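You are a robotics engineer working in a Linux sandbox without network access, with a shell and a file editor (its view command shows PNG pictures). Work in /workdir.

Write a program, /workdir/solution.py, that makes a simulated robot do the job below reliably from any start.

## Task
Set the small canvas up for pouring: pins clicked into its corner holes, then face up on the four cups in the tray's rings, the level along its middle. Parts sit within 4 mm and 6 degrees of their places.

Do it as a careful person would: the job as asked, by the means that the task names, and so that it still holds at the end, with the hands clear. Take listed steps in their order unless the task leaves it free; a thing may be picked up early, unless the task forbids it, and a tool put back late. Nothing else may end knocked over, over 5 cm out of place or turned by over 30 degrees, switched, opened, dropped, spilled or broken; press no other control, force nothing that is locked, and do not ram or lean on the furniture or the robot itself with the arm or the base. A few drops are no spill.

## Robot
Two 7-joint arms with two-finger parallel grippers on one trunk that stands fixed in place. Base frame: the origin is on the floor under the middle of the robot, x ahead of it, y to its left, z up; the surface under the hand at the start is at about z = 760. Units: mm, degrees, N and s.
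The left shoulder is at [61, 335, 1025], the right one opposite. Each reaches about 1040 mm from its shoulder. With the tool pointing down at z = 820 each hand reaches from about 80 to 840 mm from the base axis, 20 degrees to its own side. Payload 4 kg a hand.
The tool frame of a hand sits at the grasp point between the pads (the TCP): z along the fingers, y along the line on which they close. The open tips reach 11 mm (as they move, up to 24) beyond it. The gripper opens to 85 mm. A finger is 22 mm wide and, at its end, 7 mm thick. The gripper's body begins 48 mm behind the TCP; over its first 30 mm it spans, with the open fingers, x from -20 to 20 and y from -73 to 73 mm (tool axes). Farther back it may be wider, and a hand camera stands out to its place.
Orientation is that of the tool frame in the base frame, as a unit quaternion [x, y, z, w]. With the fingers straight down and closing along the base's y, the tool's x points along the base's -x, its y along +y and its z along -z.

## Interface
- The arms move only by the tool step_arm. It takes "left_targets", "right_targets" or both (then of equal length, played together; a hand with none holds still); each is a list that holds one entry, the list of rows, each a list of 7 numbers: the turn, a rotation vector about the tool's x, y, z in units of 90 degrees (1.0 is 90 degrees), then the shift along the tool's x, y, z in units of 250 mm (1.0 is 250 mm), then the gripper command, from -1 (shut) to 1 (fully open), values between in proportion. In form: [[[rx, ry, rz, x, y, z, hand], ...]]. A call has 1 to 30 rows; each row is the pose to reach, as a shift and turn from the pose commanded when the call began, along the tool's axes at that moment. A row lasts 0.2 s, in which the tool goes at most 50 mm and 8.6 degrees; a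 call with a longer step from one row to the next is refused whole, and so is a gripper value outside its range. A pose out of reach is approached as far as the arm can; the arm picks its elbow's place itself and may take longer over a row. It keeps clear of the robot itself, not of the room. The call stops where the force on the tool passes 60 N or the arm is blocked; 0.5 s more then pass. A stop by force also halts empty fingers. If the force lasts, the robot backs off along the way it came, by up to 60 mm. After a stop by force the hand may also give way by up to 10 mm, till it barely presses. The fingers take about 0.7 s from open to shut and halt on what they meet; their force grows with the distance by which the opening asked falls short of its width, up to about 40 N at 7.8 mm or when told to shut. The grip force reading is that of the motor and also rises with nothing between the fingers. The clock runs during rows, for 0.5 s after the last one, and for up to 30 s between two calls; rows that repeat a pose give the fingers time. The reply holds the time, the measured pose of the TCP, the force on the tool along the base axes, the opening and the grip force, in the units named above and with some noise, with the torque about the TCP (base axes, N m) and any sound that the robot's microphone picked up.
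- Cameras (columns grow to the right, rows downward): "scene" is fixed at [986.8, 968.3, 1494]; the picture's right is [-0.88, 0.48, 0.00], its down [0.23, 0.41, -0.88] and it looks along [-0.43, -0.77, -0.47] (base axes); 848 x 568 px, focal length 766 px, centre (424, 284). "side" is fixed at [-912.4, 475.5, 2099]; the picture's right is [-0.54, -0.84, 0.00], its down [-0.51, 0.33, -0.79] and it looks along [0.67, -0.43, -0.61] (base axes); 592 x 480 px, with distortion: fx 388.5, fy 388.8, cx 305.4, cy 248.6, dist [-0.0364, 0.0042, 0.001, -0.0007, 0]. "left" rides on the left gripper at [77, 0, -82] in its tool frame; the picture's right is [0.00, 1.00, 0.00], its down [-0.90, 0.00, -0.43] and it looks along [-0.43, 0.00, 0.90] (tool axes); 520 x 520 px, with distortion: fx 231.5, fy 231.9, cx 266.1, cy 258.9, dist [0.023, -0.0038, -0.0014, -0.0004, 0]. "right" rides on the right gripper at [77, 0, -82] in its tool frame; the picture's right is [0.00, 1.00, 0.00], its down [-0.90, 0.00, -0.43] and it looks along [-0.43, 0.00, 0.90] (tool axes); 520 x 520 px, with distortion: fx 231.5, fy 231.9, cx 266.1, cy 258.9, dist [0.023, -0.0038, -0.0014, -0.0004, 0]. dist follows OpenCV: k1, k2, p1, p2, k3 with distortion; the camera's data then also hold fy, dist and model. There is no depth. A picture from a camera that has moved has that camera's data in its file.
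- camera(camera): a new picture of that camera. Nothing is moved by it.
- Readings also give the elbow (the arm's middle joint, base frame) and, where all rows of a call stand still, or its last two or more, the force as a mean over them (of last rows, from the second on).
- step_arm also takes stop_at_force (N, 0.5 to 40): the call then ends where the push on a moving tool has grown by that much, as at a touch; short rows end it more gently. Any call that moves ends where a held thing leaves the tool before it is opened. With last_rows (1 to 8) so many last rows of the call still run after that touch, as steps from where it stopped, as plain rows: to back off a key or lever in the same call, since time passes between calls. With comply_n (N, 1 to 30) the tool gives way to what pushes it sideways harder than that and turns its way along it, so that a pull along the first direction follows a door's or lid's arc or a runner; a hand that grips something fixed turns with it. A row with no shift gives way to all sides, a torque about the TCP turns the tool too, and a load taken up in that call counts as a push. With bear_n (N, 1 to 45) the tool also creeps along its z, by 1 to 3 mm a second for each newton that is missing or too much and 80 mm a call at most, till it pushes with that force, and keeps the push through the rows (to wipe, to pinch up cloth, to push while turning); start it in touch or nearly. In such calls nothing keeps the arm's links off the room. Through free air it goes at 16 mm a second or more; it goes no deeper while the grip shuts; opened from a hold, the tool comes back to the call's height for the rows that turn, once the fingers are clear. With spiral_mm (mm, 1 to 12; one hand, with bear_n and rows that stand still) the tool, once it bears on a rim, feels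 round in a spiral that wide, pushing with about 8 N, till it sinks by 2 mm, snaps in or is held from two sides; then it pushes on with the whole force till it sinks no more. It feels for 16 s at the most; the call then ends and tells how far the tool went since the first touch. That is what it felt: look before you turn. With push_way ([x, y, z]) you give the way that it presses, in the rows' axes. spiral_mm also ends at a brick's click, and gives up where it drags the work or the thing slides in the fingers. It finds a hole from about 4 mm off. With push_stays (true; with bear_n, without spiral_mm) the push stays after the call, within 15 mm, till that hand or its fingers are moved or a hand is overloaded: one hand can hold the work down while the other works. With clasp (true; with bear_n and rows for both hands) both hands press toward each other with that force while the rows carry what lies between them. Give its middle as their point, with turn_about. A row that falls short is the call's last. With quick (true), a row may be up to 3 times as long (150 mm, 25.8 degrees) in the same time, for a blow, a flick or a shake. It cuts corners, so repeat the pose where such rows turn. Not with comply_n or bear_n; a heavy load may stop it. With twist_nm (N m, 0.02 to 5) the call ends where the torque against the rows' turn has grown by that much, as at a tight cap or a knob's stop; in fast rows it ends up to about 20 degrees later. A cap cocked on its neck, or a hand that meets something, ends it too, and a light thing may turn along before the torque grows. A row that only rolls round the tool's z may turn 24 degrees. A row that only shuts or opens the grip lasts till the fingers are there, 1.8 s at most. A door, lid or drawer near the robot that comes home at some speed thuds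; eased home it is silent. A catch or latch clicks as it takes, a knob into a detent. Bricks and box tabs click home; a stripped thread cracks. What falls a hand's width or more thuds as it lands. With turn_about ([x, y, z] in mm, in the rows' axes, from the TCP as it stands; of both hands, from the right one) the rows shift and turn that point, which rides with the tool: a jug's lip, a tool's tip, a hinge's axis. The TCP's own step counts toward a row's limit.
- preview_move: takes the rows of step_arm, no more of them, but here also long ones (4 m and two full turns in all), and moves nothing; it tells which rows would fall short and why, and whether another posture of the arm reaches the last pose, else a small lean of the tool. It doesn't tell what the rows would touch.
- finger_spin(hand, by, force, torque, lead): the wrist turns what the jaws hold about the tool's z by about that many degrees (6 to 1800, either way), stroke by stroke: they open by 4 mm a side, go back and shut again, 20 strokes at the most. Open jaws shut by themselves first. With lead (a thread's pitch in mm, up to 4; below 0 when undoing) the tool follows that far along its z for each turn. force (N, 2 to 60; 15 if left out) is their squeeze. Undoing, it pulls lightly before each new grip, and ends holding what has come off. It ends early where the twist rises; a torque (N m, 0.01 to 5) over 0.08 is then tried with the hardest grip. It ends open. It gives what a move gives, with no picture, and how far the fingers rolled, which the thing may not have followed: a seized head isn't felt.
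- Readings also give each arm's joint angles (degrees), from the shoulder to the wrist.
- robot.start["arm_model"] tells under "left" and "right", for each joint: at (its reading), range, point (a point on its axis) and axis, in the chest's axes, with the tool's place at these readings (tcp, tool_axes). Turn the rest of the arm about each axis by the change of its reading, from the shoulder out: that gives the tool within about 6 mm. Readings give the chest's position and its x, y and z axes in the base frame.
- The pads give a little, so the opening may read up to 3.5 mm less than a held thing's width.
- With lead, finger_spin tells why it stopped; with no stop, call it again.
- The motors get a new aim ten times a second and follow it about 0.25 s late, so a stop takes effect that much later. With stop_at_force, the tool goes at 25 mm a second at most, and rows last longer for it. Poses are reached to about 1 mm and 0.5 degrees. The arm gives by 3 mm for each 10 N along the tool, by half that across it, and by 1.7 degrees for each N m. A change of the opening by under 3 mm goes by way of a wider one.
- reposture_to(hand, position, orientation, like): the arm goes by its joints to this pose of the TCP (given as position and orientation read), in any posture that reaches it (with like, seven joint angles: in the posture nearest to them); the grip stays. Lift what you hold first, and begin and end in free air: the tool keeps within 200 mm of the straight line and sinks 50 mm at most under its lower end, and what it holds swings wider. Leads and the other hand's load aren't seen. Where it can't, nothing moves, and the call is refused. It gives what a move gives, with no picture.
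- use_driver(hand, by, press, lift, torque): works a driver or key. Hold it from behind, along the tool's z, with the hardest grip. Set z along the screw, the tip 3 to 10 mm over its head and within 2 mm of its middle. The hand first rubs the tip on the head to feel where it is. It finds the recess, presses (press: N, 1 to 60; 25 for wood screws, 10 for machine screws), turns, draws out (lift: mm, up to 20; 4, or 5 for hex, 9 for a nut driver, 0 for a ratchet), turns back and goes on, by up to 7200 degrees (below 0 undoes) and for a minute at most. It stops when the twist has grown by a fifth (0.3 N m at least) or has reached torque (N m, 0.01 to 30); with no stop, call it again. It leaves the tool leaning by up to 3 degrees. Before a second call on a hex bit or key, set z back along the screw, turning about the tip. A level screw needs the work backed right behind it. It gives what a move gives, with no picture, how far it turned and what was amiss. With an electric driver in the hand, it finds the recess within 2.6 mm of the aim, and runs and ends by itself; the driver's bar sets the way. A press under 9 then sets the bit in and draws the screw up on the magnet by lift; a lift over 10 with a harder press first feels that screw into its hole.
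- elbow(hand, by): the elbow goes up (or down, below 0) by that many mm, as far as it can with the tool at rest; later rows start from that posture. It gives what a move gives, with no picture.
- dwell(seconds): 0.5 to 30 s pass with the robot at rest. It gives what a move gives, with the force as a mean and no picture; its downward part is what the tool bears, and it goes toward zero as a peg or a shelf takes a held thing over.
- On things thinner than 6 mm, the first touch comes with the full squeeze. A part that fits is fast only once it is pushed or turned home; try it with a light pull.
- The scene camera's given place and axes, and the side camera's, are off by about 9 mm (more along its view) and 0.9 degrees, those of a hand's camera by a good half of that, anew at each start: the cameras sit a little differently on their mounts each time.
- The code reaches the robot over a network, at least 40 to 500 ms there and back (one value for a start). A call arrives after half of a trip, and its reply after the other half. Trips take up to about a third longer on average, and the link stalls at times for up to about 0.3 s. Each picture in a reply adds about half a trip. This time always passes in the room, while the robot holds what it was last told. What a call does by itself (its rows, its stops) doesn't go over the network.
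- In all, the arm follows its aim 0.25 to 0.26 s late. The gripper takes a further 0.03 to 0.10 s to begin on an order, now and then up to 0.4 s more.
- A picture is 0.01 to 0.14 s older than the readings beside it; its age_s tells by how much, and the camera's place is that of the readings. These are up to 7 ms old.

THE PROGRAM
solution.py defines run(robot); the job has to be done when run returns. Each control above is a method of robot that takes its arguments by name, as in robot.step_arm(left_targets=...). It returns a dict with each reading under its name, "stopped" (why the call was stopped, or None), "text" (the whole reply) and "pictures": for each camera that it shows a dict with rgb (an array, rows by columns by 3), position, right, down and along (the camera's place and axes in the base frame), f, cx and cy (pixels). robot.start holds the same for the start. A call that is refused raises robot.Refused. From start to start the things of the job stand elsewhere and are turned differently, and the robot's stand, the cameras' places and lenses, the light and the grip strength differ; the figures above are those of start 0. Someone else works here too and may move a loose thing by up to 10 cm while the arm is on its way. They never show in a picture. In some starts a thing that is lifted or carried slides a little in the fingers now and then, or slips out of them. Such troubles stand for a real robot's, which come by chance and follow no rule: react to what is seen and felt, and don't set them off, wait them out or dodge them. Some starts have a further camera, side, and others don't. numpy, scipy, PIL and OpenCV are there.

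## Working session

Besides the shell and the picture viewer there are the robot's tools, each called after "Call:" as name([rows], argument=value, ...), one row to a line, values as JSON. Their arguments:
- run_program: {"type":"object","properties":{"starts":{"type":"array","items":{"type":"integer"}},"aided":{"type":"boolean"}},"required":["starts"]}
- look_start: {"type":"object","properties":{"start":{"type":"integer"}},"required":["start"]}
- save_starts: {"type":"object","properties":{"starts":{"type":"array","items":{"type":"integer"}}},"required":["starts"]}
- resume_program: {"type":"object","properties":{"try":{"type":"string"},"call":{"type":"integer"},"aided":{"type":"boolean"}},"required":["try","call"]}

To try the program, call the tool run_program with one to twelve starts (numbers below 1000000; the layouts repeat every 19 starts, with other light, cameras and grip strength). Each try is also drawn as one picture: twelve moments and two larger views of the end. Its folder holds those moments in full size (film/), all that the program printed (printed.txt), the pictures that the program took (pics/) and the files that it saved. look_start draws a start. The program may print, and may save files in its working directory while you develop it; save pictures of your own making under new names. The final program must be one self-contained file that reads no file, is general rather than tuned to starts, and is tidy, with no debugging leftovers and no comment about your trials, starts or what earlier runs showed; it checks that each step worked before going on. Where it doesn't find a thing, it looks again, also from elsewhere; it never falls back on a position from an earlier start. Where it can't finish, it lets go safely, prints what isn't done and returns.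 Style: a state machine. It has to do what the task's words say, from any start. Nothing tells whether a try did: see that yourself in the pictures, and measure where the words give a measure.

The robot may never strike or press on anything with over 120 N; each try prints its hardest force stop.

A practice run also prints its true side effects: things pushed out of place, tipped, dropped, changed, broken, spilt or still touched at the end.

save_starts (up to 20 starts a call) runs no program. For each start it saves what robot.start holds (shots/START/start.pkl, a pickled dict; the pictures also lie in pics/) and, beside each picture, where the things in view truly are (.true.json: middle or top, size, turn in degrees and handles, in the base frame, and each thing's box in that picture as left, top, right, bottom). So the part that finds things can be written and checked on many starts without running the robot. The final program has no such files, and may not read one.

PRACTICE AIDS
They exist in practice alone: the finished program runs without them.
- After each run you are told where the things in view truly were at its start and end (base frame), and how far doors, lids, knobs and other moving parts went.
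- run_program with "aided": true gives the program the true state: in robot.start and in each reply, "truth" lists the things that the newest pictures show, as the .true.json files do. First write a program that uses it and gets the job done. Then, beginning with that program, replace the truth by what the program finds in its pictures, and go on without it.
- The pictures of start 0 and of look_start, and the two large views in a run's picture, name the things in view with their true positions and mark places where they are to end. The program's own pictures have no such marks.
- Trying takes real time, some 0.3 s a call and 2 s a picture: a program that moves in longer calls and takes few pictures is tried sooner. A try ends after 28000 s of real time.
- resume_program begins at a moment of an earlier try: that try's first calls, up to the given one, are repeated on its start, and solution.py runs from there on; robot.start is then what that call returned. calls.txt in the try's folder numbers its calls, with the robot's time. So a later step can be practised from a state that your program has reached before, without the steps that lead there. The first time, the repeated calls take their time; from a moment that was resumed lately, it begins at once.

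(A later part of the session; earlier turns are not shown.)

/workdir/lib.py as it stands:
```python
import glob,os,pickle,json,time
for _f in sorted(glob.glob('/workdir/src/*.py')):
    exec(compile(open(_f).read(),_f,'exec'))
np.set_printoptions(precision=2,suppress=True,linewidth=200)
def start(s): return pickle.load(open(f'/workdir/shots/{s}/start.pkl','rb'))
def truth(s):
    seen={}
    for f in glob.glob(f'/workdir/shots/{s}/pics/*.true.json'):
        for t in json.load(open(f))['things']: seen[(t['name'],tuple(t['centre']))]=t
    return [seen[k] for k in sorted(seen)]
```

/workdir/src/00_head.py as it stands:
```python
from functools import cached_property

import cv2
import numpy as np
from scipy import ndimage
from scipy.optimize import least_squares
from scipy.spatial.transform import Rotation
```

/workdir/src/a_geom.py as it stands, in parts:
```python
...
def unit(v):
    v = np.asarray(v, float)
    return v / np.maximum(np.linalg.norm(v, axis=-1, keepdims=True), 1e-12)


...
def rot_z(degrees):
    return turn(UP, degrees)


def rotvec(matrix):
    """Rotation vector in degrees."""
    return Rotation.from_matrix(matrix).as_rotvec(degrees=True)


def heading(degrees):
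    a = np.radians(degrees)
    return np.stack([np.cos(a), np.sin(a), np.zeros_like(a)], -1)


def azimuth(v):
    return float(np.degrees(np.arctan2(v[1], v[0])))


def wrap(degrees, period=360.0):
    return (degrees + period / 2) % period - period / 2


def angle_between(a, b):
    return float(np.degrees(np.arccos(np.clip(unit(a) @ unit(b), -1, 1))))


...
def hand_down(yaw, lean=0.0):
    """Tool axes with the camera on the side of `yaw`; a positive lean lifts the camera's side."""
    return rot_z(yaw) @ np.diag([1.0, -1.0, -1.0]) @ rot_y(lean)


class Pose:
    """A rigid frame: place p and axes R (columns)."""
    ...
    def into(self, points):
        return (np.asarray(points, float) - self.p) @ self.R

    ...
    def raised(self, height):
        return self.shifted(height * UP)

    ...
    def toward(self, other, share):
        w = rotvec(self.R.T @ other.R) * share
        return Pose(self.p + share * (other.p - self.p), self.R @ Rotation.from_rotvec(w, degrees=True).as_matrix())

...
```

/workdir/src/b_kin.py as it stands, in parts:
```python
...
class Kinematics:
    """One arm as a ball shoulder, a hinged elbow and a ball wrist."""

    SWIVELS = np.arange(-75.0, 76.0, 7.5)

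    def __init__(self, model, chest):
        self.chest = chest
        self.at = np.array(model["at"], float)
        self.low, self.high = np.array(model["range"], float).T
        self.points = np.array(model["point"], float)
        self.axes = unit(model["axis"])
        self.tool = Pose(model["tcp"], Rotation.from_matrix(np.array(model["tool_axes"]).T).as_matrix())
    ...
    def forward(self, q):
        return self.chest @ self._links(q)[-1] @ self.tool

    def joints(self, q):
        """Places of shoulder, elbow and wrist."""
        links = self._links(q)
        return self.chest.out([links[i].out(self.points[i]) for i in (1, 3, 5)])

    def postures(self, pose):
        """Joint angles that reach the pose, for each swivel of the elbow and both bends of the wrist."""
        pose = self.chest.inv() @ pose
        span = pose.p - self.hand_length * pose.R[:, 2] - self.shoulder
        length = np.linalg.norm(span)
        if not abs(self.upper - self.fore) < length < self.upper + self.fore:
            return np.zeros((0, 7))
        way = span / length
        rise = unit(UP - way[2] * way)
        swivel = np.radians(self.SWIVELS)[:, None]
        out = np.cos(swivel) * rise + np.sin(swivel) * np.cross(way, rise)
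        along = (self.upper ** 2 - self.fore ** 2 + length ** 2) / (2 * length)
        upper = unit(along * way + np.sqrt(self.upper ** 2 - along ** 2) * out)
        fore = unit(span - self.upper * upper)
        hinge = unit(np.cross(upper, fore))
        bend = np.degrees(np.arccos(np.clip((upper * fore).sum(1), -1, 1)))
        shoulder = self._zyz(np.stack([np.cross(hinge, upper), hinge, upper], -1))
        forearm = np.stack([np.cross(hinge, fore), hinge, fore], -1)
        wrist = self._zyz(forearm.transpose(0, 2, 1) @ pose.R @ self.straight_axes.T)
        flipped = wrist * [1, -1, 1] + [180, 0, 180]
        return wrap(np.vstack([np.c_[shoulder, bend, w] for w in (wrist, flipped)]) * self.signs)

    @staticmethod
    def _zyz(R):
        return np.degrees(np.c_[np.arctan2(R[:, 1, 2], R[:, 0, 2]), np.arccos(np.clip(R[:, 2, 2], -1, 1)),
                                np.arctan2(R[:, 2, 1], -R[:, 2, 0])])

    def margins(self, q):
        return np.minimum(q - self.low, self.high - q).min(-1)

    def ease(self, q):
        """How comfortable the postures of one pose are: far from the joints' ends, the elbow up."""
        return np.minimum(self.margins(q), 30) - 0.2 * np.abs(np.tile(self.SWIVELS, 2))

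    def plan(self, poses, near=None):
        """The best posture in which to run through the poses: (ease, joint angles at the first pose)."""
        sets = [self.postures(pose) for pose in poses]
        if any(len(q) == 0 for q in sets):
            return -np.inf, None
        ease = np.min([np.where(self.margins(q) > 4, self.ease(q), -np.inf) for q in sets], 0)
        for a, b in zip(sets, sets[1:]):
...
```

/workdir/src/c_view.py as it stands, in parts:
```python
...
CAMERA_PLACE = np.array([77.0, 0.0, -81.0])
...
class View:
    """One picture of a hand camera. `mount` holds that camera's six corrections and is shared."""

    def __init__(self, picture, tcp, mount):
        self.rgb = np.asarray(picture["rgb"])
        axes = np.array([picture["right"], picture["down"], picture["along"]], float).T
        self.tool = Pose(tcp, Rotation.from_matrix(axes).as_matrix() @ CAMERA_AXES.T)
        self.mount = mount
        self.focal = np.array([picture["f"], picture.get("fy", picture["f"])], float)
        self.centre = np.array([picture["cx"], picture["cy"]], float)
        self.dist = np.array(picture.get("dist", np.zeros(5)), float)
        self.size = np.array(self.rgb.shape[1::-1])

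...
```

View /workdir/v/a.png

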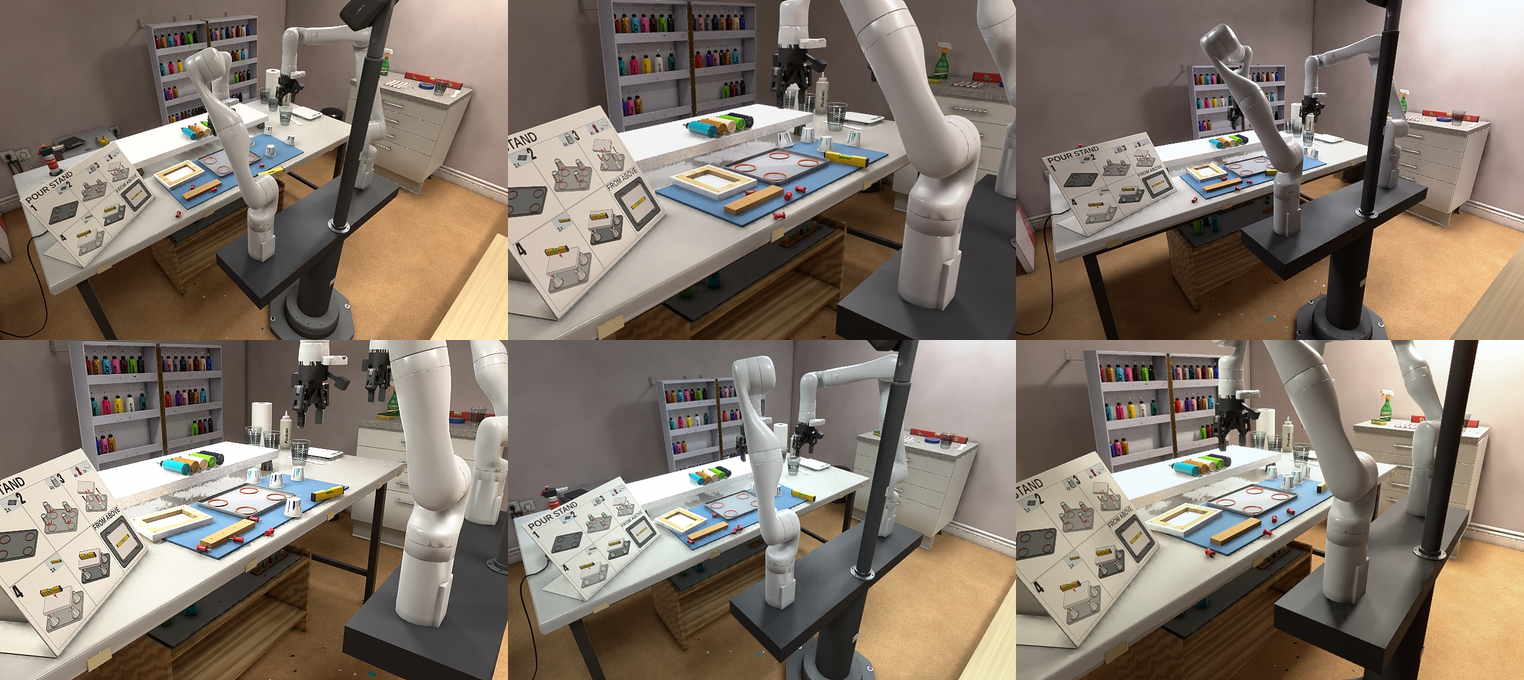

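```bash
cd /workdir; df -h . | tail -1; ls runs/010_start0/pics | head; cat runs/010_start0/pics/*left.json | head -c 700; echo
python3 - <<'E'
import re
s=open('src/b_kin.py').read()
a=s.index('    def joints(self, q):'); 
s=s[:a]+'''    def postures(self, pose):
        """Joint angles that reach the pose, one set for each swivel of the elbow."""
        pose = self.chest.inv() @ pose
        span = pose.p - self.hand_length * pose.R[:, 2] - self.shoulder
        length = np.linalg.norm(span)
        if not abs(self.upper - self.fore) < length < self.upper + self.fore - 8:
            return None
        way = span / length
        rise = unit(UP - way[2] * way)
        swivel = np.radians(self.SWIVELS)[:, None]
        out = np.cos(swivel) * rise + np.sin(swivel) * np.cross(way, rise)
        along = (self.upper ** 2 - self.fore ** 2 + length ** 2) / (2 * length)
        upper = unit(along * way + np.sqrt(self.upper ** 2 - along ** 2) * out)
        fore = unit(span - self.upper * upper)
        hinge = unit(np.cross(upper, fore))
        bend = np.degrees(np.arccos(np.clip((upper * fore).sum(1), -1, 1)))
        shoulder = self._zyz(np.stack([np.cross(hinge, upper), hinge, upper], -1))
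        forearm = np.stack([np.cross(hinge, fore), hinge, fore], -1)
        wrist = self._zyz(forearm.transpose(0, 2, 1) @ pose.R @ self.straight_axes.T)
        return wrap(np.c_[shoulder, bend, wrist] * self.signs)

    @staticmethod
    def _zyz(R):
        return np.degrees(np.c_[np.arctan2(R[:, 1, 2], R[:, 0, 2]), np.arccos(np.clip(R[:, 2, 2], -1, 1)),
                                np.arctan2(R[:, 2, 1], -R[:, 2, 0])])

    def margins(self, q):
        """Degrees left to the nearest end of a joint, or to a wrist that is too straight."""
        return np.minimum(np.minimum(q - self.low, self.high - q).min(-1), q[..., 5] - 10)

    def plan(self, poses):
        """The best posture in which to run through the poses: how easy it is, and its joint angles at each."""
        sets = [self.postures(pose) for pose in poses]
        if any(q is None for q in sets):
            return -np.inf, None
        sets = np.array(sets)
        margins = self.margins(sets).min(0)
        smooth = np.abs(np.diff(sets, axis=0)).max((0, 2), initial=0) < 150
        ease = np.where((margins > 5) & smooth, np.minimum(margins, 30) - 0.4 * np.abs(self.SWIVELS), -np.inf)
        best = int(np.argmax(ease))
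        return (ease[best], sets[:, best]) if np.isfinite(ease[best]) else (-np.inf, None)


'''
s=s.replace("np.arange(-75.0, 76.0, 7.5)","np.arange(-30.0, 31.0, 7.5)")
open('src/b_kin.py','w').write(s)
E
cat > src/e_room.py <<'E'
# ---------------------------------------------------------------- room to move

TABLE_Z, BOARD_Z = 760.0, 768.0
OPEN = 85.0


def grid(*axes):
    return np.stack(np.meshgrid(*axes, indexing="ij"), -1).reshape(-1, len(axes)).astype(float)


def tip_reach(opening):
    """How far the fingertips stand out beyond the TCP."""
    return float(np.interp(opening, [0, 18, 30, 45, 65, 85], [23.9, 24.2, 23.3, 21.8, 17.6, 11.0]))


@lru_cache(maxsize=None)
def hand_points(opening):
    """Points on the skin of hand and wrist, in the tool's frame."""
    tip, inner = tip_reach(opening), opening / 2
    side = [grid([-11, -4, 4, 11], [inner, inner + thick], [tip - depth])
            for depth, thick in ((0, 7), (9, 7), (18, 8), (30, 14), (44, 26))]
    side += [grid([-18, 0, 18], [20, 45, 64 + opening / 9], [-45, -70])]
    side += [grid([-55, 62, 92], [0, 16], [-66, -100]), grid([75], [0, 25, 46], [-150, -185])]
    body = heading(np.arange(0, 181, 30.0))
    side += [radius * body + [0, 0, z] for z, radius in ((-80, 40), (-120, 42), (-170, 47), (-240, 47), (-330, 55))]
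    side = np.vstack(side)
    return np.vstack([side, side * [1, -1, 1]])


class Block:
    """An upright prism that stands on the table: a rectangle (half sizes) grown by a radius."""

    def __init__(self, centre, yaw, half, top, radius=0.0):
        self.frame, self.half = Pose([*centre[:2], top], rot_z(yaw)), np.array(half, float)
        self.radius = radius

    def distance(self, points):
        own = self.frame.into(points)
        across = self._outside(np.abs(own[..., :2]) - self.half) - self.radius
        return self._outside(np.stack([across, own[..., 2]], -1))

    @staticmethod
    def _outside(excess):
        return np.linalg.norm(np.maximum(excess, 0), axis=-1) + np.minimum(excess.max(-1), 0)


def clearance(blocks, points):
    """The least distance from the points to the table or a block."""
    return min([points[..., 2].min() - TABLE_Z] + [block.distance(points).min() for block in blocks])


E
cat > src/f_arm.py <<'E'
# ---------------------------------------------------------------- the arms

class Setback(Exception):
    """A step went wrong in a way that a fresh look may mend."""


class Rig:
    """The robot and its newest readings."""

    def __init__(self, robot):
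        self.robot, self.reading = robot, robot.start

    def call(self, control, **arguments):
        try:
            self.reading = getattr(self.robot, control)(**arguments)
        except self.robot.Refused as refusal:
            raise Setback(f"{control} was refused: {refusal}") from None
        return self.reading


class Arm:
    FAST, CARRY, SLOW = (45.0, 8.0), (25.0, 7.0), (10.0, 3.0)   # mm and degrees a row

    def __init__(self, rig, side):
        self.rig, self.side = rig, side
        start = rig.robot.start
        chest = Pose(start["chest position"], Rotation.from_matrix(np.array(start["chest axes"]).T).as_matrix())
        self.kin = Kinematics(start["arm_model"][side], chest)
        self.mount = np.zeros(6)
        self.opening = OPEN
        self.load = np.zeros((0, 3))
        self.sign = 1 if side == "left" else -1
        self.home = Pose([400, 410 * self.sign, 1060], hand_down(0))

    def read(self, name):
        return self.rig.reading[f"{self.side}_{name}"]

    @property
    def pose(self):
        return Pose(self.read("position"), Rotation.from_quat(self.read("orientation")).as_matrix())

    @property
    def joints(self):
        return np.array(self.read("joint angles"), float)

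    @property
    def width(self):
        return self.read("gripper_width")

    @property
    def force(self):
        return np.array(self.rig.reading.get(f"{self.side}_mean force", self.read("ft_force")), float)

    def skin(self):
        return np.vstack([hand_points(round(self.width)), self.load])

    def step(self, steps, **options):
        """Play steps given in the tool's frame. Tells whether a touch that was asked for ended them."""
        rows = [[*map(float, rotvec(s.R) / 90), *map(float, s.p / 250), self.opening / 42.5 - 1] for s in steps]
        reply = self.rig.call("step_arm", **{f"{self.side}_targets": [rows]}, **options)
        stopped = reply["stopped"]
        if stopped and not ("stop_at_force" in options and "as much as was asked" in stopped):
            raise Setback(f"the {self.side} arm {stopped}")
        return bool(stopped)

    def follow(self, poses, pace=FAST, rest=1, **options):
        """Go along straight lines through the poses; a pose given twice is a short halt."""
        rows, last = [], self.pose
        for pose in poses:
            count = max(1, int(np.ceil(max(np.divide(last.gap(pose), pace)) - 1e-6)))
            rows += [last.toward(pose, (i + 1) / count) for i in range(count)]
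            last = pose
        rows += [last] * rest
        origin = self.pose
        for chunk in np.array_split(np.array(rows), np.ceil(len(rows) / 21)):
            if self.step([origin.inv() @ row for row in chunk], **options):
                return True
            origin = chunk[-1]
        return False

    def move(self, pose, pace=FAST, **options):
        return self.follow([pose], pace, **options)

    def settle(self, pose, tolerance=0.7):
        """Correct the tool's place until it is as near to the pose as asked."""
        for _ in range(6):
            distance, angle = self.pose.gap(pose)
            if distance <= tolerance and angle <= 0.6:
                return
            self.move(pose, self.SLOW)
        if self.pose.gap(pose)[0] > tolerance + 3:
            raise Setback(f"the {self.side} hand doesn't come to its place")

    def set_fingers(self, opening):
        self.opening = float(opening)
        self.step([Pose()] * 3)

    def route(self, target, joints, blocks, margin):
        """The lowest way up, across and down that clears the blocks; the wrist turns joint by joint."""
        start, first = self.pose, self.joints
        count = int(max(start.gap(target)[0] / 44, np.abs(joints - first)[4:].sum() / 7, 1)) + 1
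        shares = np.linspace(0, 1, count + 1)
        axes = [start.R] + [self.kin.forward(first + s * (joints - first)).R for s in shares[1:-1]] + [target.R]
        skin = np.array([self.skin() @ R.T for R in axes])
        for height in np.arange(min(start.p[2], target.p[2]), 1120, 15.0):
            a, b = (np.append(p[:2], max(p[2], height)) for p in (start.p, target.p))
            places = a + shares[:, None] * (b - a)
            if clearance(blocks, skin + places[:, None]) >= margin:
                break
        across = [Pose(p, R) for p, R in zip(places, axes)]
        return across[:1] * 2 * int(a[2] > start.p[2]) + across[1:] + [across[-1], target] * int(b[2] > target.p[2])

    def travel(self, target, blocks, then=(), margin=18.0, rest=1):
        """Go to a pose, in a posture from which the poses in `then` can be reached too."""
        postures = self.kin.plan([target, *then])[1]
        if postures is None:
            raise Setback(f"the {self.side} arm can't reach {np.round(target.p)}")
        joints = postures[0]
        for _ in range(3):
            if self.joints[1] < -5 or self.joints[5] < 0:
                self.untwist()
            self.follow(self.route(target, joints, blocks, margin), self.CARRY if len(self.load) else self.FAST, rest)
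            distance, angle = self.pose.gap(target)
            if distance < 8 and angle < 2 and self.joints[5] > 0:
                return
            self.untwist()
        raise Setback(f"the {self.side} arm fell short of {np.round(target.p)}")

    def untwist(self):
        """Rise, and take the plain elbow-up posture at home."""
        self.move(self.pose.raised(max(0.0, self.home.p[2] - self.pose.p[2])), self.CARRY)
        self.rig.call("reposture_to", hand=self.side, position=self.home.p.tolist(),
                      orientation=Rotation.from_matrix(self.home.R).as_quat().tolist(),
                      like=self.kin.plan([self.home])[1][0].tolist())

    def look(self):
        picture = self.rig.robot.camera(camera=self.side)["pictures"][self.side]
        return View(picture, self.pose.p, self.mount, self.width)


def watching(point, distance, yaw, lean=0.0):
    """The tool pose whose camera has the point at that distance, in the free part of its picture."""
    R = hand_down(yaw, lean)
    return Pose(point - R @ (CAMERA_PLACE + distance * unit([-0.1, 0, 1])), R)


E
sed -i 's/from functools import cached_property/from functools import cached_property, lru_cache/' src/00_head.py
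python3 - <<'E'
s=open('/workdir/src/c_view.py').read()
s=s.replace("def __init__(self, picture, tcp, mount):","def __init__(self, picture, tcp, mount, opening):").replace("        self.mount = mount\n","        self.mount, self.opening = mount, opening\n")
open('/workdir/src/c_view.py','w').write(s)
E
cat > dev.py <<'E'
"""Development harness: logs calls and pictures, never part of the solution."""
from lib import *
import lib
class Proxy:
    def __init__(s,robot,base=0):
        s._r=robot; s.start=robot.start; s.Refused=robot.Refused; s.n=base; s.last=robot.start; s.pics=[]; s.tag=''
        s.log=open('log.txt','w'); s.t0=time.time()
    def note(s,*a): print(*a,file=s.log,flush=True)
    def __getattr__(s,name):
        if name.startswith('_'): raise AttributeError(name)
        def f(**kw):
            try: r=getattr(s._r,name)(**kw)
            except s.Refused as e: s.note('REFUSED',name,e); raise
            s.n+=1
            if name=='camera':
                h=kw['camera']; p=r['pictures'][h]
                if h in('left','right'):
                    s.pics.append(dict({k:v for k,v in p.items() if k!='rgb'},hand=h,tcp=s.last[h+'_position'],width=s.last[h+'_gripper_width'],tag=s.tag,call=s.n,truth=r.get('truth'),
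                        other={k:v for k,v in s.last.items() if k.endswith(('position','orientation','width'))}))
                    pickle.dump(s.pics,open('views.pkl','wb'))
                s.note(s.n,'camera',h,'#%d'%(len(s.pics)-1),s.tag)
            elif name=='preview_move': s.note(s.n,name,r['text'][:200])
            else:
                s.last=r; h=kw.get('hand') or ('left' if 'left_targets' in kw else 'right')
                R=Rotation.from_quat(r[h+'_orientation']).as_matrix()
                extra={k:v for k,v in r.items() if not k.startswith(('left_','right_','chest')) and 'allow' not in k and k not in('truth','t','text','stopped','pictures')}
                rows=len(kw.get(h+'_targets',[[]])[0])
                s.note(s.n,name[:4],h[0],rows,'t%.0f'%r['t'],np.array(r[h+'_position']),'yaw%.0f z%.0f'%(azimuth(R[:,0]),angle_between(R[:,2],-UP)),'F',np.round(r.get(h+'_mean force',r[h+'_ft_force']),1),'w',r[h+'_gripper_width'],r[h+'_grasp_force'],
                    np.round(r[h+'_joint angles']).astype(int),(r['stopped'] or '')[:90],extra or '')
            return r
        return f
def views_of(run,mounts=None):
    from PIL import Image
    P=pickle.load(open(f'{run}/views.pkl','rb'))
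    files=sorted(f for f in glob.glob(f'{run}/pics/*.png') if f.endswith(('left.png','right.png')) and not os.path.basename(f).startswith('000'))
    mounts=mounts or {'left':np.zeros(6),'right':np.zeros(6)}
    V=[]
    for p,f in zip(P,files[-len(P):]):
        v=View(dict(p,rgb=np.array(Image.open(f).convert('RGB'))),p['tcp'],mounts[p['hand']],p['width']); v.tag=p['tag']; v.hand=p['hand']; v.file=f; v.meta=p; V.append(v)
    return V,mounts
def things(s,name): return [t for t in truth(s) if t['name']==name]
def which_layout(start_):
    b=np.array(start_['left_position']+start_['right_position'])
    return int(os.getcwd().split('start')[-1])%19
E
cat > solution.py <<'E'
import sys; sys.path.insert(0,'/workdir')
from dev import *
def run(robot):
    s=which_layout(robot.start); px=Proxy(robot); rig=Rig(px); L,R=Arm(rig,'left'),Arm(rig,'right')
    high=[Block([600,0],0,[500,900],900)]
    px.tag='survey'
    for a in(R,L): a.travel(a.home,high)
    for a in(R,L):
        for x,y in((600,390),(600,130),(373,130),(373,390)):
            a.travel(Pose([x,y*a.sign,1060],hand_down(0,5)),high,rest=2); a.look()
    tray=np.array(things(s,'drip tray')[0]['centre']); low=[Block([600,0],0,[500,900],830)]
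    def shoot(a,T):
        try: a.travel(T,low,rest=2); a.look()
        except Setback as e: px.note('SETBACK',e)
    for a in(L,R):
        px.tag='calib'; base=azimuth(tray-a.kin.chest.out(a.kin.shoulder))
        for d,yaw,lean in((210,0,0),(260,80,-15),(220,-90,0),(240,-30,25),(250,120,20)):
            shoot(a,watching(tray,d,base+yaw*a.sign,lean))
        for name in(['giant push pin','small canvas'] if a is L else ['riser cup','pocket level']):
            for k,t in enumerate(things(s,name)):
                px.tag=f'{name.split()[-1]}{k}'; c=np.array(t['centre']); base=azimuth(c-a.kin.chest.out(a.kin.shoulder))
                d={'giant push pin':180,'small canvas':240}.get(name,200)
                far=np.linalg.norm((c-a.kin.shoulder)[:2])>640
                for yaw,lean in(((0,15),(70,-20)) if not far else ((0,15),(120,-25))):
                    shoot(a,watching(c,d,base+yaw*a.sign,lean))
        a.travel(a.home,low)
    print('real',time.time()-px.t0)
E
python3 - <<'E'
import sys; sys.path.insert(0,'/workdir')
from lib import *
st=start(0); k=Kinematics(st['arm_model']['left'],Pose(st['chest position']))
print(k.shoulder,k.signs,k.plan([Pose([400,410,1060],hand_down(0))]), k.plan([Pose([373,390,1060],hand_down(0,5))]),k.plan([Pose([600,130,1060],hand_down(0,5))]))
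for s in range(19): print(s,np.round(start(s)['left_joint angles']),np.round(start(s)['right_joint angles']))
E
```

```text
/dev/vda        252G  1.7G   80G   2% /
110_left.json
110_left.png
{"position": [725.2, 106.2, 997.3], "right": [-0.3417, -0.9398, -0.0063], "down": [-0.8177, 0.3006, -0.4909], "along": [0.4632, -0.1625, -0.8712], "f": 231.5, "cx": 266.1, "cy": 258.9, "fy": 231.9, "dist": [0.023, -0.0038, -0.0014, -0.0004, 0], "model": "radial", "age_s": 0.023}
[ 60. 330.   0.] [-1.  1.  1.  1.  1.  1.  1.] (np.float64(30.0), array([[-13.22,   5.97,   0.  ,  97.57,  -0.  ,  76.46,  13.23]])) (np.float64(27.0), array([[-117.94,    5.22, -111.77,  105.85,    4.55,   71.16,    5.03]])) (np.float64(30.0), array([[ 21.3 ,  34.19,   0.  ,  56.6 ,   1.82,  84.56, -21.4 ]]))
0 [ 15.  22. -24.  79.   9.  80. 141.] [  25.   22.   50.   93.  -18.   73. -152.]
1 [ 23.  38. -22.  47.  13.  97. 142.] [120. -40.  77.  96.  39.  94. 137.]
2 [ -6.  30. -41.  80.  20.  77. 145.] [-30.  32. -67.  86.  29.  81. 142.]
3 [ -4.  34. -45.  76.  24.  80. 139.] [-27.  32. -68.  80.  29.  87. 141.]
4 [ 17.  23. -22.  80.   8.  79. 141.] [-43.  40. -86.  92.  40.  86. 134.]
5 [  8.  19. -30.  75.   9.  88. 144.] [-12.  17. -46.  88.  12.  80. 145.]
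6 [ -1.  19. -38.  83.  12.  82. 143.] [-16.  11. -42.  88.   7.  84. 154.]
7 [ 10.  23. -30.  83.  12.  76. 139.] [-28.  18. -64.  88.  17.  84. 143.]
8 [ -0.  19. -38.  81.  12.  84. 142.] [-48.  33. -84.  92.  33.  85. 142.]
9 [ 19.  23. -20.  75.   8.  83. 141.] [-29.  20. -69.  86.  19.  86. 140.]
10 [ 27.  37. -10.  43.   6. 101. 146.] [  27.   17.   58.   88.  -15.   82. -148.]
11 [ 21.  24. -19.  76.   8.  81. 141.] [  42.   28.   83.   99.  -28.   79. -134.]
12 [  4.  34. -36.  72.  20.  80. 141.] [  37.   31.   67.   85.  -29.   82. -150.]
13 [ 13.  35. -26.  68.  15.  80. 142.] [  31.   22.   63.   89.  -20.   81. -147.]
14 [  0.  23. -43.  81.  15.  82. 138.] [-41.  39. -84.  92.  39.  84. 134.]
15 [ 13.  36. -29.  64.  17.  84. 141.] [  27.   26.   64.   78.  -24.   90. -146.]
16 [  4.  23. -37.  84.  14.  77. 138.] [-37.  31. -74.  86.  30.  85. 143.]
17 [-27.  35. -71.  83.  33.  85. 137.] [-20.  32. -56.  86.  26.  77. 142.]
18 [ -1.  17. -35.  84.  10.  82. 145.] [-39.  26. -86.  86.  26.  92. 134.]
```

```bash
cd /workdir; python3 - <<'E'
s=open('src/b_kin.py').read()
s=s.replace("""        forearm = np.stack""","""        shoulder = np.where(np.abs(shoulder[:, 2:]) > 90, shoulder * [1, -1, 1] + [180, 0, 180], shoulder)
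        forearm = np.stack""")
open('src/b_kin.py','w').write(s)
s=open('src/f_arm.py').read()
s=s.replace("if self.joints[1] < -5 or self.joints[5] < 0:","if abs(self.joints[0]) > 100 or self.joints[5] < 0:")
open('src/f_arm.py','w').write(s)
s=open('solution.py').read()
s=s.replace("(373,130),(373,390)","(380,130),(400,410)").replace("hand_down(0,5)","hand_down(0,8 if x>500 else 0)")
open('solution.py','w').write(s)
E
```

```text
(no output)
```

Call:
run_program(starts=[1,3], aided=true)

```text
start 1: the program ran to its end; ended at 160 s after 80 calls; force stops 0; side effects: none; picture: runs/011_start1/film.png
truly, at the start (base frame, mm): drip tray middle [620.0, -100.0, 776.0], turned -90.0 degrees; riser cup middle [567.0, -297.0, 793.0], turned 16.0 degrees; riser cup middle [460.0, -202.0, 793.0], turned 4.0 degrees; riser cup middle [711.0, -291.0, 793.0], turned 96.0 degrees; riser cup middle [740.0, -469.0, 792.0], turned 103.0 degrees; small canvas middle [645.0, 173.0, 777.0], turned -90.0 degrees; pocket level middle [599.0, -424.0, 783.0], turned 34.0 degrees; giant push pin middle [429.0, -59.0, 777.0], turned 161.0 degrees; giant push pin middle [404.0, -59.0, 769.0], turned -167.0 degrees; giant push pin middle [410.0, 157.0, 771.0], turned -75.0 degrees; giant push pin middle [434.0, 249.0, 777.0], turned -112.0 degrees; cork block middle [485.0, 160.0, 776.0], turned -90.0 degrees; blue work board middle [585.0, -100.0, 764.0], turned -90.0 degrees; teal paint bottle middle [874.0, -8.0, 870.0], turned -91.0 degrees; gold paint bottle middle [873.0, -53.0, 870.0], turned -91.0 degrees; cream paint bottle middle [874.0, -97.0, 870.0], turned -91.0 degrees
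truly, at the end (base frame, mm): drip tray middle [620.0, -100.0, 776.0], turned -90.0 degrees; riser cup middle [567.0, -297.0, 793.0], turned 16.0 degrees; riser cup middle [460.0, -202.0, 793.0], turned 4.0 degrees; riser cup middle [711.0, -291.0, 793.0], turned 96.0 degrees; riser cup middle [740.0, -469.0, 792.0], turned 103.0 degrees; small canvas middle [645.0, 173.0, 777.0], turned -90.0 degrees; pocket level middle [599.0, -424.0, 783.0], turned 34.0 degrees; giant push pin middle [429.0, -59.0, 777.0], turned 161.0 degrees; giant push pin middle [404.0, -59.0, 769.0], turned -167.0 degrees; giant push pin middle [410.0, 157.0, 771.0], turned -75.0 degrees; giant push pin middle [434.0, 249.0, 777.0], turned -112.0 degrees; pour stand leaflet middle [578.0, 542.0, 893.0], turned -59.0 degrees; cork block middle [485.0, 160.0, 776.0], turned -90.0 degrees
truly, parts that move: dryer switch slides from 0 (shut) to 16 (open) mm: -0 at the start, -0 to -0 on the way, -0 at the end
real 129.9126889705658

start 3: the program ran to its end; ended at 166 s after 82 calls; force stops 0; side effects: none; picture: runs/011_start3/film.png
truly, at the start (base frame, mm): drip tray middle [620.0, 50.0, 776.0], turned -90.0 degrees; riser cup middle [527.0, -166.0, 793.0], turned -142.0 degrees; riser cup middle [544.0, -350.0, 790.0], turned -96.0 degrees; riser cup middle [696.0, -156.0, 793.0], turned -133.0 degrees; riser cup middle [729.0, -341.0, 791.0], turned -52.0 degrees; small canvas middle [670.0, 326.0, 777.0], turned 93.0 degrees; pocket level middle [386.0, -33.0, 769.0], turned -103.0 degrees; giant push pin middle [450.0, 277.0, 777.0], turned -1.0 degrees; giant push pin middle [419.0, 472.0, 769.0], turned 49.0 degrees; giant push pin middle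 [535.0, 332.0, 777.0], turned -126.0 degrees; giant push pin middle [461.0, -33.0, 777.0], turned -30.0 degrees; blue work board middle [585.0, 50.0, 764.0], turned -90.0 degrees; cork block middle [485.0, 310.0, 776.0], turned -90.0 degrees; teal paint bottle middle [874.0, 142.0, 870.0], turned -91.0 degrees; gold paint bottle middle [873.0, 97.0, 870.0], turned -91.0 degrees; cream paint bottle middle [874.0, 53.0, 870.0], turned -91.0 degrees
truly, at the end (base frame, mm): drip tray middle [620.0, 50.0, 776.0], turned -90.0 degrees; riser cup middle [527.0, -166.0, 793.0], turned -142.0 degrees; riser cup middle [544.0, -350.0, 790.0], turned -96.0 degrees; riser cup middle [696.0, -156.0, 793.0], turned -133.0 degrees; riser cup middle [729.0, -341.0, 791.0], turned -52.0 degrees; small canvas middle [670.0, 326.0, 777.0], turned 93.0 degrees; pocket level middle [386.0, -33.0, 769.0], turned -103.0 degrees; giant push pin middle [450.0, 277.0, 777.0], turned -1.0 degrees; giant push pin middle [419.0, 472.0, 769.0], turned 49.0 degrees; giant push pin middle [535.0, 332.0, 777.0], turned -126.0 degrees; giant push pin middle [461.0, -33.0, 777.0], turned -30.0 degrees; cork block middle [485.0, 310.0, 776.0], turned -90.0 degrees; pour stand leaflet middle [575.0, 720.0, 893.0], turned -60.0 degrees; paint cup middle [760.0, -525.0, 816.0], turned -70.0 degrees
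real 132.04700899124146
```

```bash
cd /workdir; grep -v camera runs/011_start1/log.txt | cut -c1-170 | head -70
```

```text
1 step r 2 t1 [ 426.  -338.3 1065.7] yaw180 z0 F [ 0.2  0.  -0.2] w 85.2 0.0 [120 -40  77  96  39  94 137]  
2 repo r 0 t8 [ 400.1 -410.1 1059.9] yaw0 z0 F [ 0.6 -0.3  0.3] w 85.2 0.1 [-13   6   0  98   0  77  14]  
3 step r 3 t9 [ 400.  -409.9 1059.9] yaw0 z0 F [0.5 0.6 0. ] w 85.2 0.1 [-13   6   0  98   0  76  13]  
4 step l 13 t12 [ 465.1  238.6 1071.1] yaw-85 z3 F [0.3 0.6 0.3] w 85.3 0.0 [12 15 -3 84  3 81 69]  
5 step l 12 t15 [ 400.   410.7 1060.8] yaw-0 z0 F [-0.1  0.2  1. ] w 85.3 0.0 [ 0  6 15 98 -2 77 16]  
6 step r 7 t17 [ 600.  -390.8 1060.2] yaw-0 z8 F [ 0.8 -0.2  0.4] w 85.2 0.0 [-8 27 -1 70 -1 76  7]  
8 step r 8 t20 [ 599.2 -130.2 1060.7] yaw0 z8 F [0.  0.9 0. ] w 85.2 0.0 [ 20  32  -2  61   4  80 -23]  
10 step r 7 t22 [ 379.4 -131.1 1058.9] yaw0 z0 F [-0.9 -0.2 -0.4] w 85.2 0.0 [ 26  10  -6  93   1  77 -33]  
12 step r 9 t24 [ 400.  -408.3 1058.9] yaw0 z0 F [ 0.  -0.7  0.2] w 85.2 0.2 [-2  6 12 98 -1 76 15]  
14 step l 7 t26 [ 599.8  390.7 1059.6] yaw0 z8 F [0.7 0.1 0.2] w 85.3 0.0 [ 2 26 15 71 -8 76 13]  
16 step l 10 t29 [ 599.7  129.9 1059.3] yaw-0 z8 F [ 0.2 -0.5  0.2] w 85.3 0.2 [ 28  32  12  62  -4  80 -17]  
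18 step l 7 t31 [ 380.7  130.6 1060.8] yaw0 z0 F [-0.6  0.1 -0.1] w 85.3 0.1 [ 38  10   7  93  -1  77 -31]  
20 step l 9 t34 [ 399.6  408.5 1059.3] yaw0 z0 F [ 0.4  0.4 -0.1] w 85.3 0.1 [ 9  6 25 98 -2 77 16]  
22 step l 15 t38 [573.  -68.6 905.1] yaw-38 z0 F [ 0.7 -0.6 -0.1] w 85.3 0.1 [40 54  6 46 -5 80  2]  
SETBACK the left arm can't reach [ 617. -102.  961.]
SETBACK the left arm can't reach [654. -56. 914.]
24 step l 20 t42 [576.7   7.6 896.8] yaw-68 z25 F [ 0.1  0.2 -0.1] w 85.3 0.2 [ 15  38 -14  88 -14  37  53]  
SETBACK the left arm can't reach [ 606. -205.  916.]
26 step l 16 t46 [442.6   4.7 876.4] yaw-53 z11 F [-0.5  1.   0.3] w 85.3 0.0 [ 36  31  -2 100  -8  40  22]  
27 step l 15 t50 [348.9   1.9 847.6] yaw-48 z15 F [ 0.2 -0.  -0.5] w 85.3 0.1 [ 51  25   4 121  -4  19   4]  
29 step l 11 t53 [366.7 -33.2 871.6] yaw-11 z8 F [-0.4  0.4  0.4] w 85.3 0.1 [ 53  32  12 100 -18  48 -20]  
30 step l 11 t55 [383.8 -67.2 881.9] yaw21 z20 F [-0.3 -0.2  0.1] w 85.3 0.1 [ 49  43  15  79 -29  73 -46]  
SETBACK the left arm can't reach [336. 194. 850.]
32 step l 7 t58 [394.6 142.4 883.8] yaw44 z20 F [-0.   1.   0.3] w 85.3 0.0 [ 32  30  23 106 -31  63 -35]  
34 step l 12 t61 [379.9  56.8 875.7] yaw-10 z11 F [-0.5 -0.6  0.2] w 85.3 0.0 [ 40  25  10 112 -22  41  -5]  
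35 step l 12 t64 [371.6   0.4 855.5] yaw-47 z15 F [ 0.3  0.  -0.2] w 85.3 0.0 [ 51  26   6 117  -6  23   6]  
37 step l 11 t66 [390.6 -33.5 879.7] yaw-10 z8 F [-0.1 -0.9  0.5] w 85.3 0.1 [ 52  33  14  96 -19  51 -19]  
38 step l 11 t69 [409.  -67.3 890.1] yaw23 z20 F [ 0.  -0.4 -0.1] w 85.3 0.0 [ 48  44  17  74 -30  76 -47]  
SETBACK the left arm can't reach [353. 266. 856.]
40 step l 9 t72 [419.9 229.6 887.5] yaw58 z20 F [ 0.1  0.8 -0.2] w 85.3 0.0 [ 22  29  30 108 -34  64 -32]  
42 step l 16 t76 [557.3 197.4 916.9] yaw-15 z15 F [ 0.4 -0.2  0.4] w 85.3 0.1 [ 26  26  16 102 -13  39  12]  
44 step l 21 t81 [646.4 176.9 942.7] yaw55 z20 F [0.2 0.  0.6] w 85.3 0.1 [ 14  54  25  44 -36  97 -52]  
46 step l 19 t85 [ 401.   409.9 1060.9] yaw0 z0 F [ 0.4 -0.4 -0.5] w 85.3 0.0 [ 9  6 25 98 -2 76 16]  
47 step r 11 t88 [ 568.3 -122.3  903.4] yaw22 z0 F [ 0.4  0.5 -0.5] w 85.2 0.0 [21 40 -1 76  1 64  0]  
49 step r 18 t92 [618.6 -96.5 962.9] yaw-58 z15 F [-0.5 -0.3 -0.1] w 85.2 0.0 [ 20  48  11  51 -22  87 -67]  
51 step r 16 t96 [ 630.9 -126.6  935.2] yaw35 z7 F [-0.1  0.4 -0.2] w 85.2 0.1 [14 48 -6 55 -2 80 18]  
52 step r 15 t100 [ 641.5 -150.5  913.3] yaw113 z0 F [ 0.2 -0.1  0. ] w 85.2 0.1 [  9  48 -19  59  14  75  87]  
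54 step r 18 t104 [ 549.  -191.9  897.2] yaw52 z25 F [ 0.1  0.  -0.2] w 85.2 0.1 [-10  29 -21 108 -17  28  60]  
SETBACK the right arm can't reach [634.   5. 916.]
56 step r 14 t108 [ 378.9 -226.7  891.8] yaw18 z15 F [-0.2 -0.4 -0.2] w 85.2 0.1 [ 21   9   4 134  -2  22   2]  
58 step r 19 t112 [ 451.7 -192.2  922.7] yaw-52 z20 F [0.1 0.1 0. ] w 85.2 0.0 [ 17  29  16  97 -26  69 -42]  
60 step r 18 t117 [ 481.5 -302.3  892.6] yaw3 z15 F [-0.   0.1 -0.2] w 85.2 0.1 [ 11  18   9 120  -6  27   6]  
62 step r 20 t121 [ 562.4 -284.6  923.1] yaw-66 z20 F [0.1 0.2 0.3] w 85.2 0.0 [  5  40  19  77 -29  79 -46]  
64 step r 19 t126 [ 624.5 -296.   892.2] yaw3 z15 F [ 0.3 -0.1 -0.3] w 85.2 0.0 [ 8 33  8 93 -7 39  6]  
66 step r 12 t129 [ 672.6 -292.   909.3] yaw-63 z16 F [0.5 0.5 0.4] w 85.2 0.1 [  9  41  20  77 -30  56 -43]  
67 step r 12 t132 [ 712.1 -289.9  923.8] yaw-116 z25 F [ 0.1 -0.   0.3] w 85.2 0.1 [  4  48  25  64 -45  71 -88]  
69 step r 13 t135 [ 680.1 -380.   905.8] yaw-61 z13 F [ 0.   0.6 -0.1] w 85.2 0.1 [  2  43  20  73 -26  59 -36]  
70 step r 12 t138 [ 655.8 -451.   892.3] yaw-12 z15 F [0.3 0.6 0. ] w 85.2 0.1 [ -4  38  13  84 -12  44   9]  
72 step r 12 t141 [ 702.  -460.2  908.1] yaw-77 z17 F [-0.6  0.4 -0.1] w 85.2 0.2 [ -7  46  22  67 -33  62 -43]  
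73 step r 12 t144 [ 741.1 -467.   922. ] yaw-132 z25 F [-0.2 -0.1  0. ] w 85.2 0.1 [-12  54  26  52 -47  76 -93]  
75 step r 15 t148 [ 615.1 -435.2  900.6] yaw-73 z13 F [-1.1  0.2  0.1] w 85.2 0.1 [ -1  36  23  88 -28  51 -38]  
76 step r 14 t151 [ 514.7 -409.7  881.9] yaw-10 z15 F [-0.1  0.2 -0.1] w 85.2 0.0 [ -3  23  10 114  -9  28   9]  
78 step r 20 t156 [ 596.3 -410.3  913.8] yaw-80 z20 F [ 0.2 -0.3  0.2] w 85.2 0.0 [ -9  45  20  69 -31  82 -47]  
80 step r 15 t160 [ 399.2 -410.2 1059.6] yaw-0 z0 F [-0.5  0.2 -0.4] w 85.2 0.1 [-6  6  8 98 -1 76 14]  
```

```bash
cd /workdir; python3 - <<'E'
s=open('src/f_arm.py').read()
s=s.replace('''

def watching(point''','''
    def inspect(self, point, distance, blocks, count=2, leans=(-25, -12, 0, 12, 25), spin=0.0):
        """Pictures of a point from different directions; `spin` rewards a different yaw as well."""
        options = []
        for yaw in range(-180, 180, 20):
            for lean in leans:
                pose = watching(point, distance, yaw, lean)
                ease, postures = self.kin.plan([pose])
                if ease > 0 and clearance(blocks, pose.out(self.skin())) > 20:
                    options.append((pose, postures[0], 0.3 * ease - 0.1 * abs(lean)))
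        if len(options) < count:
            raise Setback(f"the {self.side} camera can't be brought over {np.round(point)}")

        def worth(option):
            pose, joints, ease = option
            novelty = min((min(angle_between(pose.R[:, 2], view.tool.R[:, 2]), 28)
                           + spin * min(abs(wrap(pose.yaw - view.tool.yaw)), 80) for view in views), default=0)
            return novelty + ease - 0.04 * np.abs(joints - self.joints)[4:].sum()

        views = []
        for _ in range(count):
            self.travel(max(options, key=worth)[0], blocks, rest=2)
            views.append(self.look())
        return views


def watching(point''')
open('src/f_arm.py','w').write(s)
E
cat > solution.py <<'E'
import sys; sys.path.insert(0,'/workdir')
from dev import *
def run(robot):
    s=which_layout(robot.start); px=Proxy(robot); rig=Rig(px); L,R=Arm(rig,'left'),Arm(rig,'right')
    high=[Block([600,0],0,[500,900],900)]
    px.tag='survey'
    for a in(R,L): a.travel(a.home,high)
    for a in(R,L):
        for x,y in((600,390),(600,130),(380,130),(400,410)):
            a.travel(Pose([x,y*a.sign,1060],hand_down(0,8 if x>500 else 0)),high,rest=2); a.look()
    tray=np.array(things(s,'drip tray')[0]['centre']); low=[Block([600,0],0,[500,900],825)]
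    for a in(L,R):
        px.tag='calib'
        try: a.inspect(tray,230,low,5,spin=.5)
        except Setback as e: px.note('SETBACK',e)
        for name in(['giant push pin','small canvas'] if a is L else ['riser cup','pocket level']):
            for k,t in enumerate(things(s,name)):
                px.tag=f'{name.split()[-1]}{k}'; c=np.array(t['centre'])
                try: a.inspect(c,{'giant push pin':185,'small canvas':240}.get(name,200),low)
                except Setback as e: px.note('SETBACK',e)
        a.travel(a.home,low)
    if s==0:
        px.tag='hand'
        L.travel(Pose([560,60,950],hand_down(0)),low)
        for yaw,o in((0,30),(-90,30),(-90,0),(-90,60)):
            L.move(Pose([560,60,950],hand_down(yaw))); L.set_fingers(o)
            R.travel(watching(np.array([560,60,1000.]),260,90,85),low,rest=2); R.look()
    print('real',time.time()-px.t0)
E
```

```text
(no output)
```

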